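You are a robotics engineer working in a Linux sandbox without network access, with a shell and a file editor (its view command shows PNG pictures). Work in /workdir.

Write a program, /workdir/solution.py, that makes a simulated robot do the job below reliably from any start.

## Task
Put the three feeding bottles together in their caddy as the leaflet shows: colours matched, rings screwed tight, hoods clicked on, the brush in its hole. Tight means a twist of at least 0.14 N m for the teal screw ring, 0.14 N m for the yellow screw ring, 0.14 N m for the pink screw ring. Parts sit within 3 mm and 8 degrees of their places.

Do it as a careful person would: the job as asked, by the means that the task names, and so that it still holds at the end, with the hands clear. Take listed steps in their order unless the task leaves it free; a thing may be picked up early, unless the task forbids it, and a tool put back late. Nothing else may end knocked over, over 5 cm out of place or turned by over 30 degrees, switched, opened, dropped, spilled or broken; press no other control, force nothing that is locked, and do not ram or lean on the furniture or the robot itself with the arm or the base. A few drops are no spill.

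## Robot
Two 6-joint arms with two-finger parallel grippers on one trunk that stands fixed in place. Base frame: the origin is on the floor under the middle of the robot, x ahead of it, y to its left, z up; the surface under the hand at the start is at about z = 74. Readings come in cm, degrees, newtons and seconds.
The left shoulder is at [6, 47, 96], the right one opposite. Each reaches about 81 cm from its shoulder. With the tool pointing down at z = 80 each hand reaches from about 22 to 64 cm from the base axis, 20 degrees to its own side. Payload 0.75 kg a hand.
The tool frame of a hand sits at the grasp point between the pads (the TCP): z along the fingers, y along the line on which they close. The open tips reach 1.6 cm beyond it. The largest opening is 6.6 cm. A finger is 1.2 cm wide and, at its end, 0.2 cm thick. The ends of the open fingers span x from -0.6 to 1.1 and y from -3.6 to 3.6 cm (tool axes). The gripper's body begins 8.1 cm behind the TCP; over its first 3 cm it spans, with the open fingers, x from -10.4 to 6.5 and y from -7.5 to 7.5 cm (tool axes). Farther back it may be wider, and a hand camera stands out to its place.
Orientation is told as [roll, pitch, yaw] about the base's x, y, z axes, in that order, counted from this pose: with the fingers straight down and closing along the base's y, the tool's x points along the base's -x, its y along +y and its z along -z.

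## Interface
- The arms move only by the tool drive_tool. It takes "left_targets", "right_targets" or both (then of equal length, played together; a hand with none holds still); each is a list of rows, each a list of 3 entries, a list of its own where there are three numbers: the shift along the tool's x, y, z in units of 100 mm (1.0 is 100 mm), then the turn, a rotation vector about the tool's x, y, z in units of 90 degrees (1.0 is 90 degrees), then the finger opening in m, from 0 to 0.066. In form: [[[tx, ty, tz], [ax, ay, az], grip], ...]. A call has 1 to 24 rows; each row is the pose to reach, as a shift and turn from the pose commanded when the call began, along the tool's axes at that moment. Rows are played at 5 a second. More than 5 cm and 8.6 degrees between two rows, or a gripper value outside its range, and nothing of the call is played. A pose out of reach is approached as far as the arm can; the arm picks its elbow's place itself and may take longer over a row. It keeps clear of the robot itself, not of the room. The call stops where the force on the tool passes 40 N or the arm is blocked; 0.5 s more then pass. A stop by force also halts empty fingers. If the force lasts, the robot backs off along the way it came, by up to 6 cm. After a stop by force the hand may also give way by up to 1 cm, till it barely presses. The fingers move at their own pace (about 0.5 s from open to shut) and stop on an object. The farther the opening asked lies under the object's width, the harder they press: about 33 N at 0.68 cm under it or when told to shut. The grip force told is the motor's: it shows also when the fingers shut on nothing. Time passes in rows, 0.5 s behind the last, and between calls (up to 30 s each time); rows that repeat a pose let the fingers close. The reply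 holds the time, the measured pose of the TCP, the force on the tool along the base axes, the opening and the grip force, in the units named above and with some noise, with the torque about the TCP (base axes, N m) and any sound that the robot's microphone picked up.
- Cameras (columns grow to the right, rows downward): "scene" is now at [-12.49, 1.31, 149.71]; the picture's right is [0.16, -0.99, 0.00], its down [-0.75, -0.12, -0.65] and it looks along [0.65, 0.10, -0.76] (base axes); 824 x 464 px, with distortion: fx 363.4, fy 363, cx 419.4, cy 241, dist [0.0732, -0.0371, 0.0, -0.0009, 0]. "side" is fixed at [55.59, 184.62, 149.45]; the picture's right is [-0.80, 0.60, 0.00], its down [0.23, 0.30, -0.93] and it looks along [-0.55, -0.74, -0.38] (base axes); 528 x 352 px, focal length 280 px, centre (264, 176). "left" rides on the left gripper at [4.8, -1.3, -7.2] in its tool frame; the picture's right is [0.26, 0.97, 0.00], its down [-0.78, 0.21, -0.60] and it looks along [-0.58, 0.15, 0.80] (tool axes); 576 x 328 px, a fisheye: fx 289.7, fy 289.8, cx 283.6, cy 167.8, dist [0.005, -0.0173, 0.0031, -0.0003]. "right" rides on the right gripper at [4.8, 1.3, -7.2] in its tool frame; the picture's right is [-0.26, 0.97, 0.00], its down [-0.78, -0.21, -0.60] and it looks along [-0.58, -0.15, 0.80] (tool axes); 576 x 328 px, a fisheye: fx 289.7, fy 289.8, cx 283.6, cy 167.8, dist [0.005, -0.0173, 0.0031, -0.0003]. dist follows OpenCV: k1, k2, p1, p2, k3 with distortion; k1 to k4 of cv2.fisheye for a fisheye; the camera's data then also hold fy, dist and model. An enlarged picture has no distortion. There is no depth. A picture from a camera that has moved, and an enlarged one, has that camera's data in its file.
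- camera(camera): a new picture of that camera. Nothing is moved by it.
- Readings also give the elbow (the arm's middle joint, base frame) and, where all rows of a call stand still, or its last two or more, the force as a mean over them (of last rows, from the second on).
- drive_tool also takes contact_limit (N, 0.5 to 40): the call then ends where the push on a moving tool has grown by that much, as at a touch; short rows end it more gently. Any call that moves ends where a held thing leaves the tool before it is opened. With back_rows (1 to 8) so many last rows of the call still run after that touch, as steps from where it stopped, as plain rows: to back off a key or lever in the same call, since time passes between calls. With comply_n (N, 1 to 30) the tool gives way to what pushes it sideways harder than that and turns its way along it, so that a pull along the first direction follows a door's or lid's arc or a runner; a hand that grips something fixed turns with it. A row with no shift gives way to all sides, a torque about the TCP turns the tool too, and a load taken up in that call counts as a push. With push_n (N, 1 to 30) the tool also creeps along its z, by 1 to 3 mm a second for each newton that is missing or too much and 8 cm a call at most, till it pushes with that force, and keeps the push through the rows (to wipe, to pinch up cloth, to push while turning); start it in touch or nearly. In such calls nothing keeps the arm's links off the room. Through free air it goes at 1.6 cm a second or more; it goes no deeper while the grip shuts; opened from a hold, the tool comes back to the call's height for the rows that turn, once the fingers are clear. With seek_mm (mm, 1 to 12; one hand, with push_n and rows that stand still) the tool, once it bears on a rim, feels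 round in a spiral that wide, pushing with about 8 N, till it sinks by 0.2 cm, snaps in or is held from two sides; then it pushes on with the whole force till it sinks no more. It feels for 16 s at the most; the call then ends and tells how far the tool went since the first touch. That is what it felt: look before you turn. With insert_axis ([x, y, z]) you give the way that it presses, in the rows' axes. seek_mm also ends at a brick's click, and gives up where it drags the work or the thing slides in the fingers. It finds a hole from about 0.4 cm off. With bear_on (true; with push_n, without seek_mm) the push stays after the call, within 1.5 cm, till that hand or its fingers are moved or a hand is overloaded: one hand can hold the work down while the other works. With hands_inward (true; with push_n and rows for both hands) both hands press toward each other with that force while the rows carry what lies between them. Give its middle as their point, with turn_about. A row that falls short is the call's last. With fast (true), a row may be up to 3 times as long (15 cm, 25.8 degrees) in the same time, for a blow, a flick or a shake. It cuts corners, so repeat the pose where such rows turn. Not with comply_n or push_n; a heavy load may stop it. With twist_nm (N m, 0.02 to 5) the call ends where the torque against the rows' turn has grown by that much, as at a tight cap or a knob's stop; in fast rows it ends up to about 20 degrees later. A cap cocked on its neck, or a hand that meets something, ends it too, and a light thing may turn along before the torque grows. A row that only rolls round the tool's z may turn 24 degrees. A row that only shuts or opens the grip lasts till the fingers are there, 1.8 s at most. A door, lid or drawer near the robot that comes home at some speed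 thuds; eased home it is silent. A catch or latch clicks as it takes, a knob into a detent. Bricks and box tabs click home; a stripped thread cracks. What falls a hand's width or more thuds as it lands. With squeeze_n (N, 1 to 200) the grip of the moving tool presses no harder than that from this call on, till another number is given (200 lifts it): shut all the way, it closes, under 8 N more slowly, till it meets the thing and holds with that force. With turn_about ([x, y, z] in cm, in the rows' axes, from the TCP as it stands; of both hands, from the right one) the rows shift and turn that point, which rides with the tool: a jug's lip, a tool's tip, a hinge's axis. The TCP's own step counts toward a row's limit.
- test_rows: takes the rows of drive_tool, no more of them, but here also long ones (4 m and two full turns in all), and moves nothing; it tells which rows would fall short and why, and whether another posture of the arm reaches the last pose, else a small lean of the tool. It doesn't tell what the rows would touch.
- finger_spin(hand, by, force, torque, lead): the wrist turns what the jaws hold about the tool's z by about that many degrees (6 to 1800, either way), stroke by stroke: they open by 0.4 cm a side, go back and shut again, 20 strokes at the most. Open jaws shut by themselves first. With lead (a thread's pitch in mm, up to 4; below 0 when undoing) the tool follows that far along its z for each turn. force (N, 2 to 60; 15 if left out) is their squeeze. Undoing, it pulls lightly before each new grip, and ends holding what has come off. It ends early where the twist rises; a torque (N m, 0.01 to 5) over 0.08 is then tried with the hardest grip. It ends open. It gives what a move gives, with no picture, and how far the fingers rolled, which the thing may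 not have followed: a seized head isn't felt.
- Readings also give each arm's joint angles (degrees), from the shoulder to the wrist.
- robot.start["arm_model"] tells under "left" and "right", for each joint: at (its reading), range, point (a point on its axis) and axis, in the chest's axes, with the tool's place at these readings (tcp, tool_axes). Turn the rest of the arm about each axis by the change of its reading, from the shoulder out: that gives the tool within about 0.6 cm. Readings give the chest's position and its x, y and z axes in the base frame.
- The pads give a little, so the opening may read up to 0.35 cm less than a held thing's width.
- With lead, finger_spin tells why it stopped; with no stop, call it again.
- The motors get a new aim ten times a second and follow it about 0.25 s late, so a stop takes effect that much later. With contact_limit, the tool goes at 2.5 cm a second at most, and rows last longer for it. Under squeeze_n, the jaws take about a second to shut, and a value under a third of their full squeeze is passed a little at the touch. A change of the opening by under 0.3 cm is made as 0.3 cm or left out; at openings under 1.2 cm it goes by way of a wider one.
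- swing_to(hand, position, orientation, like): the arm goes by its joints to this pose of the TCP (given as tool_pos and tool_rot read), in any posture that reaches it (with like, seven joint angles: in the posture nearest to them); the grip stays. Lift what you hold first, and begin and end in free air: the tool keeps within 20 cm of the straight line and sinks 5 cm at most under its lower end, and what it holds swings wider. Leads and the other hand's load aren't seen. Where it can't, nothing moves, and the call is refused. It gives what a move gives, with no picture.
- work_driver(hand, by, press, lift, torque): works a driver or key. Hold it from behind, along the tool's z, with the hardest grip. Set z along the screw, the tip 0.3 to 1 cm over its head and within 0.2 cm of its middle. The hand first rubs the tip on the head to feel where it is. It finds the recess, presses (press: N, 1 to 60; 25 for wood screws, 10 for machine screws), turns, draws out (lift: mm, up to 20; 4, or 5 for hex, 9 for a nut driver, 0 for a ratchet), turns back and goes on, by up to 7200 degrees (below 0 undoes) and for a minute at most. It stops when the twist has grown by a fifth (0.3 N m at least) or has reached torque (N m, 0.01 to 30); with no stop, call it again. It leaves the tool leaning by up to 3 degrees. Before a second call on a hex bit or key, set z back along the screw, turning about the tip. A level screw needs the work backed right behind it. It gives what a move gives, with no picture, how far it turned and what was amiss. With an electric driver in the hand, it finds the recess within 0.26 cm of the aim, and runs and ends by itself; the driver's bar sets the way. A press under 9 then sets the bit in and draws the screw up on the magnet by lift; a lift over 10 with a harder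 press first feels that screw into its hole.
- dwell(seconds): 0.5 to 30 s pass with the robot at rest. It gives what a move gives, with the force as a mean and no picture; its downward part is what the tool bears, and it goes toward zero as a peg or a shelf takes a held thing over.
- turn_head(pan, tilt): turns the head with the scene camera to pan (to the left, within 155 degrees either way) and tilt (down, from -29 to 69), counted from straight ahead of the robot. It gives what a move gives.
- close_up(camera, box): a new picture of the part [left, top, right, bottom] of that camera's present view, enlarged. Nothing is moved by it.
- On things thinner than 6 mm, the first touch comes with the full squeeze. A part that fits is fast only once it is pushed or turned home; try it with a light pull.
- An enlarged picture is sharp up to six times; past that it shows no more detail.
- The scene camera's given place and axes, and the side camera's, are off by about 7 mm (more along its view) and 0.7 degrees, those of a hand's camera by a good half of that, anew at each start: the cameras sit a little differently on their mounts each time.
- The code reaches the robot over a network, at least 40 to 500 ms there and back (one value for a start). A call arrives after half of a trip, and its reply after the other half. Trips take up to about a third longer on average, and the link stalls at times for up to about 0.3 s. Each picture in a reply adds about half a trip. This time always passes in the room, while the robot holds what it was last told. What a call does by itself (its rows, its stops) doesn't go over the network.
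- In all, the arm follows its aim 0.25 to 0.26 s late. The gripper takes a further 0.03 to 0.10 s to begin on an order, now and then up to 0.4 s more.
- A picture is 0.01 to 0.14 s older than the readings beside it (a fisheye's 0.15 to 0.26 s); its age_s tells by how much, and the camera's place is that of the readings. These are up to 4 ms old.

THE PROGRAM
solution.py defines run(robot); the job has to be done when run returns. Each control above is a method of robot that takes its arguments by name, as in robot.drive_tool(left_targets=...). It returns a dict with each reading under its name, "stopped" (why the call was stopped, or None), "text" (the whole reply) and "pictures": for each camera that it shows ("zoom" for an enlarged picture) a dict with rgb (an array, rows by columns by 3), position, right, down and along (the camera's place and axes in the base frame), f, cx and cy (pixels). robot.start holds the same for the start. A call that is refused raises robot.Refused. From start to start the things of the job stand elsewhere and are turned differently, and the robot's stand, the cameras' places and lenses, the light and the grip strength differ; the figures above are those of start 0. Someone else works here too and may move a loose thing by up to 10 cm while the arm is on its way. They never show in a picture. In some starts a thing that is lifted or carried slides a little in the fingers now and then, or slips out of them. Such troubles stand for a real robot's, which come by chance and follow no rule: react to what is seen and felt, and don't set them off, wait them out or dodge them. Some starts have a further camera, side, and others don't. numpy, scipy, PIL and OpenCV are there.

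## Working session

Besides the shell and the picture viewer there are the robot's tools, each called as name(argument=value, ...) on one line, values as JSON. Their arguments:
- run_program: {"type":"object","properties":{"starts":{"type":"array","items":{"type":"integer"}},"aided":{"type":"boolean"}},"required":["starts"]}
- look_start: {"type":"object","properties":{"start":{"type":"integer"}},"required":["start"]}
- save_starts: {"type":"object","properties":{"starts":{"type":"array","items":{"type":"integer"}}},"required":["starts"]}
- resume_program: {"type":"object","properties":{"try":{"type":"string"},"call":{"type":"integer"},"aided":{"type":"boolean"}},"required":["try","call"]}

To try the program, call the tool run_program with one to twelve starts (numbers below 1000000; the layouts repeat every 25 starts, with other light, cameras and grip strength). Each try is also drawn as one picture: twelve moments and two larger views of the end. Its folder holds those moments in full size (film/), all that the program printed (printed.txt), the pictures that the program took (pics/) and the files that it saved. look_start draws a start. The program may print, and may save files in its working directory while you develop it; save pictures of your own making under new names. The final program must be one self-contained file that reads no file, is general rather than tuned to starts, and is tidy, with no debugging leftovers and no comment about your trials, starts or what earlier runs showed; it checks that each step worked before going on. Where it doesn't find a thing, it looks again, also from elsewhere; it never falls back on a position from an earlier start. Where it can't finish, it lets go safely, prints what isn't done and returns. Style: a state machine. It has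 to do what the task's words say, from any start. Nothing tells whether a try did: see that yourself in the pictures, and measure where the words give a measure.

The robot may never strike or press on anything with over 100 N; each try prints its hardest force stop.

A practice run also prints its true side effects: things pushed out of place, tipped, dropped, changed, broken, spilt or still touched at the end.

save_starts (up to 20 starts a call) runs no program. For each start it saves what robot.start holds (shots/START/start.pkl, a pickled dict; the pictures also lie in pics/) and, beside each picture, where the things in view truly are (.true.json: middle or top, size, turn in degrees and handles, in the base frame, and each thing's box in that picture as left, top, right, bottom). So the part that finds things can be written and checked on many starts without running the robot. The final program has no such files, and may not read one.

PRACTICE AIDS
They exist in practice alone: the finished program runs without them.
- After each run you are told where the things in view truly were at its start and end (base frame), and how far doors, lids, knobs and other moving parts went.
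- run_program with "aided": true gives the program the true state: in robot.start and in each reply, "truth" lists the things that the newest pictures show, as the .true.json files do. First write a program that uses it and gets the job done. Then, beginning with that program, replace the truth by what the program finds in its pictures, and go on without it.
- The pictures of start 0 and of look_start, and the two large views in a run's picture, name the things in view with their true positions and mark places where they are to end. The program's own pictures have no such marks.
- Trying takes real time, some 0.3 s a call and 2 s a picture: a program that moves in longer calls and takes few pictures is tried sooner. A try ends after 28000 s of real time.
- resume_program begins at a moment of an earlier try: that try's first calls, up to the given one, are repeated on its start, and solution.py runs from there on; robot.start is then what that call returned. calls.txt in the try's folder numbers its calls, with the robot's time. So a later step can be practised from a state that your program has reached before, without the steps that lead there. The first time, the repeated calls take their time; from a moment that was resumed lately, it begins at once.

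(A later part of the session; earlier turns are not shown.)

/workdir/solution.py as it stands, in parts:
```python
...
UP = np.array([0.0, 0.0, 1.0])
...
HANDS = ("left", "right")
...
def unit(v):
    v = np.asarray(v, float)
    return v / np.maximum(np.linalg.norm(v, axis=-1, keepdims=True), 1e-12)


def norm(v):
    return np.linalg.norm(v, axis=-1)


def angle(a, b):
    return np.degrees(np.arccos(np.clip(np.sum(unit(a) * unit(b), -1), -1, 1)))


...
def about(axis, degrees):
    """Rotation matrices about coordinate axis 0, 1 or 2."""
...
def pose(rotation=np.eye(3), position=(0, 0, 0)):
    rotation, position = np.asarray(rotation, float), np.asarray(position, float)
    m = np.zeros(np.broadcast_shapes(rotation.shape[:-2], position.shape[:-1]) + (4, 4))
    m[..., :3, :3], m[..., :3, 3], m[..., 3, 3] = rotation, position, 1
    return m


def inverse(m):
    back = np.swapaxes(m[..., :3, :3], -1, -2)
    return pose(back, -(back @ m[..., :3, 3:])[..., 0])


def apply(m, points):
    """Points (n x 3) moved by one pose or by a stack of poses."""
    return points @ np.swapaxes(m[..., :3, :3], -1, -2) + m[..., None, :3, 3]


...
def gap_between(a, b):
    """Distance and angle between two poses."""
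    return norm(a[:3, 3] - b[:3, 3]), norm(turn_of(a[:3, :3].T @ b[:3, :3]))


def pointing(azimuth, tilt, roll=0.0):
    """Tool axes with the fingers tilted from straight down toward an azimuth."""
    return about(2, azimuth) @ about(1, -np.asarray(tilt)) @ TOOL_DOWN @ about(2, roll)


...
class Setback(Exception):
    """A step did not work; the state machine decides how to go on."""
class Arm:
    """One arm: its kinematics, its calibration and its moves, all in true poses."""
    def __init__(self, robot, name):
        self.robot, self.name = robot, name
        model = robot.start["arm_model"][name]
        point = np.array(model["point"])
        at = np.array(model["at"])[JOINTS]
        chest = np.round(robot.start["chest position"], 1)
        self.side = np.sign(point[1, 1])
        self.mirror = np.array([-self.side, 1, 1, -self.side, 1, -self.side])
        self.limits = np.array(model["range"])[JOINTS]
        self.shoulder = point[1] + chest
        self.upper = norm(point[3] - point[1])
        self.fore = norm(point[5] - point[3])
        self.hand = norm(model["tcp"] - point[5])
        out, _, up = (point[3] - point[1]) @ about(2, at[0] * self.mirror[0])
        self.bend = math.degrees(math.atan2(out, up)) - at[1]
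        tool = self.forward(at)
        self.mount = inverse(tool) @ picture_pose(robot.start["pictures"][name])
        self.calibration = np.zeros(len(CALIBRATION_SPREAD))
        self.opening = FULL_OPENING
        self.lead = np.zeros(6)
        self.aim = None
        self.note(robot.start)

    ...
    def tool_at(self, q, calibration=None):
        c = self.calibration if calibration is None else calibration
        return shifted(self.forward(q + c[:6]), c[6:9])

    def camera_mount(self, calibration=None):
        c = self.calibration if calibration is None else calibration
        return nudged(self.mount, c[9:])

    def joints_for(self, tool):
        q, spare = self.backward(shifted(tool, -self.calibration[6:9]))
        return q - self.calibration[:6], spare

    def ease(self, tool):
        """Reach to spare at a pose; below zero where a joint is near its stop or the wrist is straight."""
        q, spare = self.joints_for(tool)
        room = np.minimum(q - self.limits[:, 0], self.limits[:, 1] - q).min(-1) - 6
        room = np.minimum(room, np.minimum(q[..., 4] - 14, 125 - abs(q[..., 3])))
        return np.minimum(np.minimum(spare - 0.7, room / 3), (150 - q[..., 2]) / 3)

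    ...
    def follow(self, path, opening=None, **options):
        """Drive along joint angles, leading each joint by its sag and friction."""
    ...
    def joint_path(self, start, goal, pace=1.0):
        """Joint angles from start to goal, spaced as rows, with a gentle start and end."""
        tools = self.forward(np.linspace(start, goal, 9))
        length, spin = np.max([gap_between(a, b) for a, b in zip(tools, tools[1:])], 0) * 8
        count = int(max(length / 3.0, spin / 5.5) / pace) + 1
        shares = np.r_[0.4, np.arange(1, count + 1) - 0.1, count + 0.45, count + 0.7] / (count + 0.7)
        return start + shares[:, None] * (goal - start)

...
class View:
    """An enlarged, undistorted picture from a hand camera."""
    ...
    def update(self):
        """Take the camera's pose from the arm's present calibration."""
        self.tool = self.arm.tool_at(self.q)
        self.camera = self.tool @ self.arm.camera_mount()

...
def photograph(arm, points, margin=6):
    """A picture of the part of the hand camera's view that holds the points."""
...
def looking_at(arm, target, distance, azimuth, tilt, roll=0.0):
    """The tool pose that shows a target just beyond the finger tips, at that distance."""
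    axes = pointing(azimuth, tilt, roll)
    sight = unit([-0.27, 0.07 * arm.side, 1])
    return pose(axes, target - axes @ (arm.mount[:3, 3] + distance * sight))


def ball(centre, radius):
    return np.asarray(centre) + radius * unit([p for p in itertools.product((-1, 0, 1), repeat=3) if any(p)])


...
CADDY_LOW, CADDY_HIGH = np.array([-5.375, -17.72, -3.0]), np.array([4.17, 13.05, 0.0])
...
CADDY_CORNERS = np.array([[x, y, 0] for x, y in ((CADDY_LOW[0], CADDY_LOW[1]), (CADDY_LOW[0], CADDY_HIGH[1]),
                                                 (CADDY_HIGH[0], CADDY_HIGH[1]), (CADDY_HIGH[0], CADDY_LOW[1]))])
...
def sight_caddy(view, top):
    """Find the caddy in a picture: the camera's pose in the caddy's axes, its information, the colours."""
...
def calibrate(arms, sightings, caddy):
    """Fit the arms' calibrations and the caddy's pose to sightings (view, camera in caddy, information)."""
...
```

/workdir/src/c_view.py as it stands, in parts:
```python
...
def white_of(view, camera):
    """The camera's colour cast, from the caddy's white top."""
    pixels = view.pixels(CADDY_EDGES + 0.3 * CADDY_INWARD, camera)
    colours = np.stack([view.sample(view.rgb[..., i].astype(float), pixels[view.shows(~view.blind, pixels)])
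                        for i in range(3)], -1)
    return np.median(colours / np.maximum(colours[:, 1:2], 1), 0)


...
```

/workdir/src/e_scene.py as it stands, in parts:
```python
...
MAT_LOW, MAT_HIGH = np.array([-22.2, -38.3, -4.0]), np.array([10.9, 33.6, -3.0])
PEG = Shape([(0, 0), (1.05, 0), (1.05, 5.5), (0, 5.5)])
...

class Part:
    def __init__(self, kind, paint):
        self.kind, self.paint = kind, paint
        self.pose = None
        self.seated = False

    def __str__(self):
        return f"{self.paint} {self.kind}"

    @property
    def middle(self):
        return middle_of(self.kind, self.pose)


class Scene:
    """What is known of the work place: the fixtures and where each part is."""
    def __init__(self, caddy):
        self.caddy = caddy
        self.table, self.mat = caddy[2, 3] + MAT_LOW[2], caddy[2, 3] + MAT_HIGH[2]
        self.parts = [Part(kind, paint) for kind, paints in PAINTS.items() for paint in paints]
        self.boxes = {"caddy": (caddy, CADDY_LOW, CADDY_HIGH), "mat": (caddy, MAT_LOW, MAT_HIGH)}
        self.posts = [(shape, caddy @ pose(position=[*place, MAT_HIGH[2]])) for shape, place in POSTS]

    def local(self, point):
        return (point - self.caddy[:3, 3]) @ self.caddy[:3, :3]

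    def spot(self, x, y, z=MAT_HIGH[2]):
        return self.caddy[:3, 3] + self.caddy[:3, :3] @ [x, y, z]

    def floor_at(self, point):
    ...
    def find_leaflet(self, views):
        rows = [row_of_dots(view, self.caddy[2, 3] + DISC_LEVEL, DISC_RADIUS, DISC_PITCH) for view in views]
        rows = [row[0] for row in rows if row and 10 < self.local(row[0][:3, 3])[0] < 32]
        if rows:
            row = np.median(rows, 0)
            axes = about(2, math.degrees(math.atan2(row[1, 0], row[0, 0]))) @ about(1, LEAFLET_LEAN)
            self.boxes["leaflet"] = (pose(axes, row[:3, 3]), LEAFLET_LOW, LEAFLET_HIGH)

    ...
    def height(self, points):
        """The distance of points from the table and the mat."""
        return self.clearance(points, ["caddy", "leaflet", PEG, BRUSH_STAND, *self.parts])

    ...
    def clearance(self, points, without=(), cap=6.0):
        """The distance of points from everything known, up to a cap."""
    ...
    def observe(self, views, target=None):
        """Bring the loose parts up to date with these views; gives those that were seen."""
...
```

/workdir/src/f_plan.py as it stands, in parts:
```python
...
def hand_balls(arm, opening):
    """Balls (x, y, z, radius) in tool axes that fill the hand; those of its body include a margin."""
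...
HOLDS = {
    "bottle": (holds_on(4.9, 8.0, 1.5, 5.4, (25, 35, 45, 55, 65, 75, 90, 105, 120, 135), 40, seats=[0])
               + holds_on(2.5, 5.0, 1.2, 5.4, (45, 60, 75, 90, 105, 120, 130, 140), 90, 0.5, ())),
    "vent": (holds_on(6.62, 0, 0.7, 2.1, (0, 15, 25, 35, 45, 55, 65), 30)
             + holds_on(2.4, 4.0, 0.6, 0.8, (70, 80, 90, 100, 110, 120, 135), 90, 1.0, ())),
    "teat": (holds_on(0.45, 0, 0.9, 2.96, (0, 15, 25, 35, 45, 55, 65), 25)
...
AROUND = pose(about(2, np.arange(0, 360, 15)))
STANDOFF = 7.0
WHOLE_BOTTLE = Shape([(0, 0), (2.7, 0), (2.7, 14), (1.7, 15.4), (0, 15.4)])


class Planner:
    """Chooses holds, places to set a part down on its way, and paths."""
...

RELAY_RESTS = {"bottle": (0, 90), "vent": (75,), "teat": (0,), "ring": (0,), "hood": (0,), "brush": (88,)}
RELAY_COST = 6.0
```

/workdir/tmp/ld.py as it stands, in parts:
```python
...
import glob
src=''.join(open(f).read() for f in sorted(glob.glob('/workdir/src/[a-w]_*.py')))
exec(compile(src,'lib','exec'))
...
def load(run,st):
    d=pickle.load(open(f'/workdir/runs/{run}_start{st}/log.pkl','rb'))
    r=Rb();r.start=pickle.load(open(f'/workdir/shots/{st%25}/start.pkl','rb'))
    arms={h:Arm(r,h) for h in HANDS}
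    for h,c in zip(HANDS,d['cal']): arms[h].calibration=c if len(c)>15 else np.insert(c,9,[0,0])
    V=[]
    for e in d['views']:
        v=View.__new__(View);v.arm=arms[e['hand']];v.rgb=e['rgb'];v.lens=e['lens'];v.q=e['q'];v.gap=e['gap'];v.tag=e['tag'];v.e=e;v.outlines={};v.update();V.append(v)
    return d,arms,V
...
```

```bash
cd /workdir; python3 - <<'E'
p='src/f_plan.py';s=open(p).read()
s=s.replace('''

RELAY_RESTS = {"bottle": (0, 90), "vent": (75,), "teat": (0,), "ring": (0,), "hood": (0,), "brush": (88,)}
RELAY_COST = 6.0
''','''
    # -- paths and places to look from

    def room(self, balls, tools, without=()):
        """How near balls that ride with the tool come to anything, for each tool pose."""
        return (self.scene.clearance(apply(tools, balls[:, :3]), without) - balls[:, 3]).min(-1)

    def route(self, arm, goal, balls, without=()):
        """Joint angles to pass on the way to a goal. The arm rears up at the shoulder as far as it needs to."""
        start, end = arm.q, arm.joints_for(goal)[0]
        ends = self.room(balls, arm.tool_at(np.array([start, end])), without)
        rear = np.array([0, -1.0, 0, 0, 0, 0])
        best, most = None, -np.inf
        for first, last in sorted(itertools.product((0, 5, 11, 18, 27, 38, 50), repeat=2), key=sum):
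            corners = [start] + [start + first * rear] * (first > 0) + [end + last * rear] * (last > 0) + [end]
            tools = arm.tool_at(np.vstack([np.linspace(a, b, int(abs(b - a).max() / 2.5) + 2)
                                           for a, b in zip(corners, corners[1:])]))
            away = norm(tools[:, None, :3, 3] - tools[[0, -1], :3, 3])
            wanted = np.minimum((np.minimum(ends, 1.0) - 0.3 + 0.15 * away).min(1), 1.5)
            spare = (self.room(balls, tools, without) - wanted).min()
            if spare > most:
                best, most = corners[1:], spare
            if spare > 0:
                break
        return best

    def viewpoints(self, arm, target, distances, balls, rolls=(0,), without=()):
        """Tool poses with room round them that look at a target, and the camera's places there."""
        tools = np.vstack([looking_at(arm, target, distance, np.arange(-180, 180, 10), tilt, roll)
                           for distance in distances for tilt in range(0, 70, 10) for roll in rolls])
        tools = tools[(arm.ease(tools) > 0.3) & (abs(arm.joints_for(tools)[0][:, 3]) < 70)]
        tools = tools[self.room(balls, tools, without) > 1.5]
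        return tools, (tools @ arm.camera_mount())[:, :3, 3]
''')
s=s.replace('''STANDOFF = 7.0
''','''STANDOFF = 7.0
RELAY_RESTS = {"bottle": (0, 90), "vent": (75,), "teat": (0,), "ring": (0,), "hood": (0,), "brush": (88,)}
RELAY_COST = 6.0
''')
open(p,'w').write(s)
p='src/e_scene.py';s=open(p).read()
s=s.replace('''        self.caddy = caddy
        self.table, self.mat = caddy[2, 3] + MAT_LOW[2], caddy[2, 3] + MAT_HIGH[2]
        self.parts = [Part(kind, paint) for kind, paints in PAINTS.items() for paint in paints]
        self.boxes = {"caddy": (caddy, CADDY_LOW, CADDY_HIGH), "mat": (caddy, MAT_LOW, MAT_HIGH)}
''','''        self.parts = [Part(kind, paint) for kind, paints in PAINTS.items() for paint in paints]
        self.boxes = {"unseen": (caddy, *UNSEEN), "leaflet": (caddy, *LEAFLET_UNSEEN)}
        self.anchor(caddy)

    def anchor(self, caddy):
        """Put the fixtures where this pose of the caddy has them."""
        self.caddy = caddy
        self.table, self.mat = caddy[2, 3] + MAT_LOW[2], caddy[2, 3] + MAT_HIGH[2]
        self.boxes.update(caddy=(caddy, CADDY_LOW, CADDY_HIGH), mat=(caddy, MAT_LOW, MAT_HIGH))
''')
s=s.replace('''

class Part:''','''# Room that is kept out of until it has been seen.
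UNSEEN = np.array([[-35, -70, -4], [40, 70, 9.5]])
LEAFLET_UNSEEN = np.array([[16, -40, -4], [40, 40, 22]])


class Part:''')
s=s.replace('''["caddy", "leaflet", PEG''','''["caddy", "leaflet", "unseen", PEG''')
open(p,'w').write(s)
E
cat > src/g_job.py <<'E'


# ---------------------------------------------------------------- the job

WORK_TOP = 74.0
CADDY_TOP = WORK_TOP - MAT_LOW[2]


def in_short_order(arm, tools):
    """Numbers of the tool poses, each time going on to the nearest."""
    q, at, left, order = arm.joints_for(tools)[0], arm.q, list(range(len(tools))), []
    while left:
        order.append(left.pop(int(np.argmin(norm(q[left] - at)))))
        at = q[order[-1]]
    return order


class Job:
    """The state machine. Each state is a method that gives the next state."""

    def __init__(self, robot):
        self.robot = robot
        self.arms = [Arm(robot, name) for name in HANDS]
        self.scene = Scene(pose(position=[53, 0, CADDY_TOP]))
        self.planner = Planner(self.scene, self.arms)
        self.sightings = []
        self.colours = None
        self.rounds = 0

    # -- moving and looking

    def travel(self, arm, goal):
        for other in self.arms:
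            if other is not arm:
                self.park(other)
        self.go(arm, goal)

    def go(self, arm, goal):
        path, at = [], arm.q
        for corner in self.planner.route(arm, goal, hand_balls(arm, arm.gap)):
            path += list(arm.joint_path(at, corner))
            at = corner
        stopped = arm.follow(path)
        if stopped:
            raise Setback(f"the {arm.name} arm was stopped on its way: {stopped}")

    def park(self, arm):
        rest = pose(pointing(0, 0), [28, 47 * arm.side, 112])
        if arm.aim is None:
            arm.swing(rest)
        elif gap_between(arm.tool, rest)[0] > 5:
            self.go(arm, rest)

    def look(self, arm, points, margin=6):
        arm.note(self.robot.dwell(seconds=0.5))
        return photograph(arm, points, margin)

    def sight(self, arm, margin=12):
        """Look at the caddy and calibrate on it; gives the view, or None if the caddy was not found."""
        view = self.look(arm, apply(self.scene.caddy, CADDY_CORNERS), margin)
        found = sight_caddy(view, CADDY_TOP)
        if found is None:
            return None
        camera, info, self.colours = found
        if not any(other.arm is arm for other, _, _ in self.sightings):
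            arm.white = white_of(view, camera)
        caddy = self.scene.caddy
        if not self.sightings:
            caddy = view.camera @ inverse(camera)
            caddy = pose(about(2, math.degrees(math.atan2(caddy[1, 0], caddy[0, 0]))), caddy[:3, 3])
        self.sightings.append((view, camera, info))
        caddy[2, 3] = CADDY_TOP
        self.scene.anchor(calibrate(self.arms, self.sightings, caddy)[0])
        return view

    # -- states

    def begin(self):
        for arm in self.arms:
            self.park(arm)
        return self.find_caddy

    def find_caddy(self):
        for arm in self.arms:
            for distance, azimuth, tilt in itertools.product((42, 36, 48), (40, 25, 55), (25, 15)):
                tool = looking_at(arm, self.scene.caddy[:3, 3], distance, -azimuth * arm.side, tilt, 30 * arm.side)
                if arm.ease(tool) > 0:
                    self.travel(arm, tool)
                    if self.sight(arm, 60):
                        break
            else:
                raise Setback("the caddy was not found")
            self.learn(arm)
        return self.survey

    def learn(self, arm, count=13):
        """Calibrate an arm on the caddy, from postures that differ as much as they can."""
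        tools = self.planner.viewpoints(arm, self.scene.spot(-1, -2, 0), (28, 33, 40), hand_balls(arm, arm.gap),
                                        (-135, -90, -45, 0, 45, 90, 135, 180))[0]
        tools = tools[angle(tools[:, :3, 2], -UP) < 55]
        q = arm.joints_for(tools)[0] / [15, 12, 25, 35, 25, 90]
        chosen = [int(np.argmin(norm(q - q.mean(0))))]
        while len(chosen) < count:
            chosen.append(int(np.argmax(norm(q[:, None] - q[chosen]).min(1))))
        for k in in_short_order(arm, tools[chosen]):
            self.travel(arm, tools[chosen[k]])
            self.sight(arm)

    def survey(self):
        """Look over the whole work place, every part of it from two sides."""
        views = []
        for arm in self.arms[::-1]:
            shots = []
            for x, y, swing in itertools.product((-13, 11), (9, 32), (-1, 1)):
                target = self.scene.spot(x, y * arm.side - 2)
                tools, eyes = self.planner.viewpoints(arm, target, [44], hand_balls(arm, arm.gap))
                outward = about(2, swing * (45 + 17 * self.rounds)) @ unit((target - arm.shoulder) * [1, 1, 0])
                shots.append((tools[np.argmin(angle(target - eyes, 0.6 * outward - UP))], target))
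            for k in in_short_order(arm, np.array([tool for tool, _ in shots])):
                self.travel(arm, shots[k][0])
                views.append(self.look(arm, ball(shots[k][1], 21)))
        self.rounds += 1
        self.scene.boxes.pop("unseen", None)
        self.scene.find_leaflet(views)
        self.scene.observe(views)
        return None

    def run(self):
        state = self.begin
        while state:
            state = state()


def run(robot):
    Job(robot).run()
E
cat > src/x_dev.py <<'E'


import pickle, time, traceback, base64, zlib, copy
np.set_printoptions(linewidth=200, suppress=True, precision=2)
class Tap:
    def __init__(s, robot, first=0): s._r, s.n, s.start, s.t, s.log, s.truth = robot, first, robot.start, 0, [], {}
    def __getattr__(s, name):
        f = getattr(s._r, name)
        def call(**kw):
            s.n += 1
            r = f(**kw)
            s.t = r.get('time', s.t)
            s.log.append((s.n, name, {k: (v if not k.endswith('targets') else len(v)) for k, v in kw.items()}, {k: v for k, v in r.items() if k not in ('pictures',)}))
            return r
        return call
DEV = dict(views={}, snaps=[], notes=[])
_vi = View.__init__
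def _view_init(self, arm, picture):
    _vi(self, arm, picture); self.number = arm.robot.n
    DEV['views'][self.number] = dict(hand=arm.name, q=self.q, gap=self.gap, lens=self.lens, cal=arm.calibration.copy(), white=arm.white.copy())
View.__init__ = _view_init
def note(*a):
    DEV['notes'].append(f"[{TAP.n} {TAP.t:.0f}s] " + ' '.join(str(x) for x in a))
class Pk(pickle.Pickler):
    def persistent_id(s, o):
        if isinstance(o, Tap): return ('robot',)
        if isinstance(o, Shape):
            for k, v in globals().items():
                if v is o: return ('global', k)
        if isinstance(o, Hold):
            for k, v in HOLDS.items():
                if o in v: return ('hold', k, v.index(o))
        if isinstance(o, type) and o.__name__ in ('Job', 'Arm', 'Scene', 'Planner', 'Part', 'View', 'Hold') : return ('global', o.__name__)
        if isinstance(o, np.ndarray) and o.size > 50000: return ('none',)
class Uk(pickle.Unpickler):
    def persistent_load(s, p):
        return {'robot': lambda: TAP, 'global': lambda: globals()[p[1]], 'hold': lambda: HOLDS[p[1]][p[2]], 'none': lambda: None}[p[0]]()
View.__getstate__ = lambda s: {k: v for k, v in s.__dict__.items() if k in ('arm', 'lens', 'q', 'gap', 'number', 'tool', 'camera', 'eye')}
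Arm.__getstate__ = lambda s: {k: (v if k != 'reply' else None) for k, v in s.__dict__.items()}
import io
def snap(job, name):
    b = io.BytesIO(); Pk(b).dump(job); DEV['snaps'].append((TAP.n, TAP.t, name, zlib.compress(b.getvalue())))
def unsnap(b): return Uk(io.BytesIO(zlib.decompress(b))).load()
def dev_save():
    st = dict(TAP.start); st['pictures'] = {h: dict(st['pictures'][h], rgb=np.zeros((328, 576, 0))) for h in HANDS}
    pickle.dump(dict(DEV, start=st, log=TAP.log), open('log.pkl', 'wb'))
    open('notes.txt', 'w').write('\n'.join(DEV['notes']) + '\n')
def _watch(name):
    f = getattr(Job, name)
    def g(self):
        snap(self, name); note('STATE', name, getattr(self, 'part', '') or '')
        try: return f(self)
        except Setback as e: note('SETBACK', e); raise
    g.__name__ = name
    setattr(Job, name, g)
import inspect
for _n, _f in list(vars(Job).items()):
    if inspect.isfunction(_f) and _f.__code__.co_argcount == 1 and _n not in ('run',) and _f.__code__.co_firstlineno >= Job.begin.__code__.co_firstlineno * 0 and _n in STATES: _watch(_n)
def run(robot):
    global TAP
    TAP = Tap(robot, RESUME[0] if RESUME else 0); t0 = time.process_time()
    if RESUME:
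        TAP.start = dict(robot.start); TAP.start.update(RESUME[3])
        job = unsnap(RESUME[2]); job.begin = getattr(job, RESUME[1])
        for a in job.arms: a.reply = robot.start
    else: job = Job(TAP)
    try: job.run()
    except BaseException: print(traceback.format_exc()[-1500:])
    finally:
        job.__dict__.pop('begin', None); snap(job, 'end'); dev_save(); print(f'calls {TAP.n} time {TAP.t:.0f} cpu {time.process_time() - t0:.0f} views {len(DEV["views"])}')
E
cat > build.py <<'E'
import sys,glob,re,pickle,base64,zlib
src=''.join(open(f).read() for f in sorted(glob.glob('/workdir/src/[a-w]_*.py')))
args=sys.argv[1:]
if 'final' in args:
    open('/workdir/solution.py','w').write(re.sub(r'\n *note\(.*\)  # dev','',src));sys.exit()
extra=''.join(open(f'/workdir/src/{a}').read() for a in args if a.endswith('.py'));args=[a for a in args if not a.endswith('.py')]
body=src[src.index('    # -- states'):]
states=re.findall(r'    def (\w+)\(self\):',body+extra)
res='None'
if args:
    d=pickle.load(open(glob.glob(f'/workdir/runs/{args[0]}*')[0]+'/log.pkl','rb'))
    s=[s for s in d['snaps'] if s[0]==int(args[1]) and (len(args)<4 or s[2]==args[3])][0]
    print('resume',s[:3])
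    blob=pickle.dumps((s[0],args[2] if len(args)>2 else s[2],s[3],{k:d['start'][k] for k in ('pictures','arm_model')}))
    res=f'__import__("pickle").loads(__import__("base64").b64decode({base64.b64encode(blob)!r}))'
open('/workdir/solution.py','w').write(src+extra+f'\nSTATES={states!r}\nRESUME={res}\n'+open('/workdir/src/x_dev.py').read())
E
python3 build.py; python3 -c "import solution"
```

```text
(no output)
```

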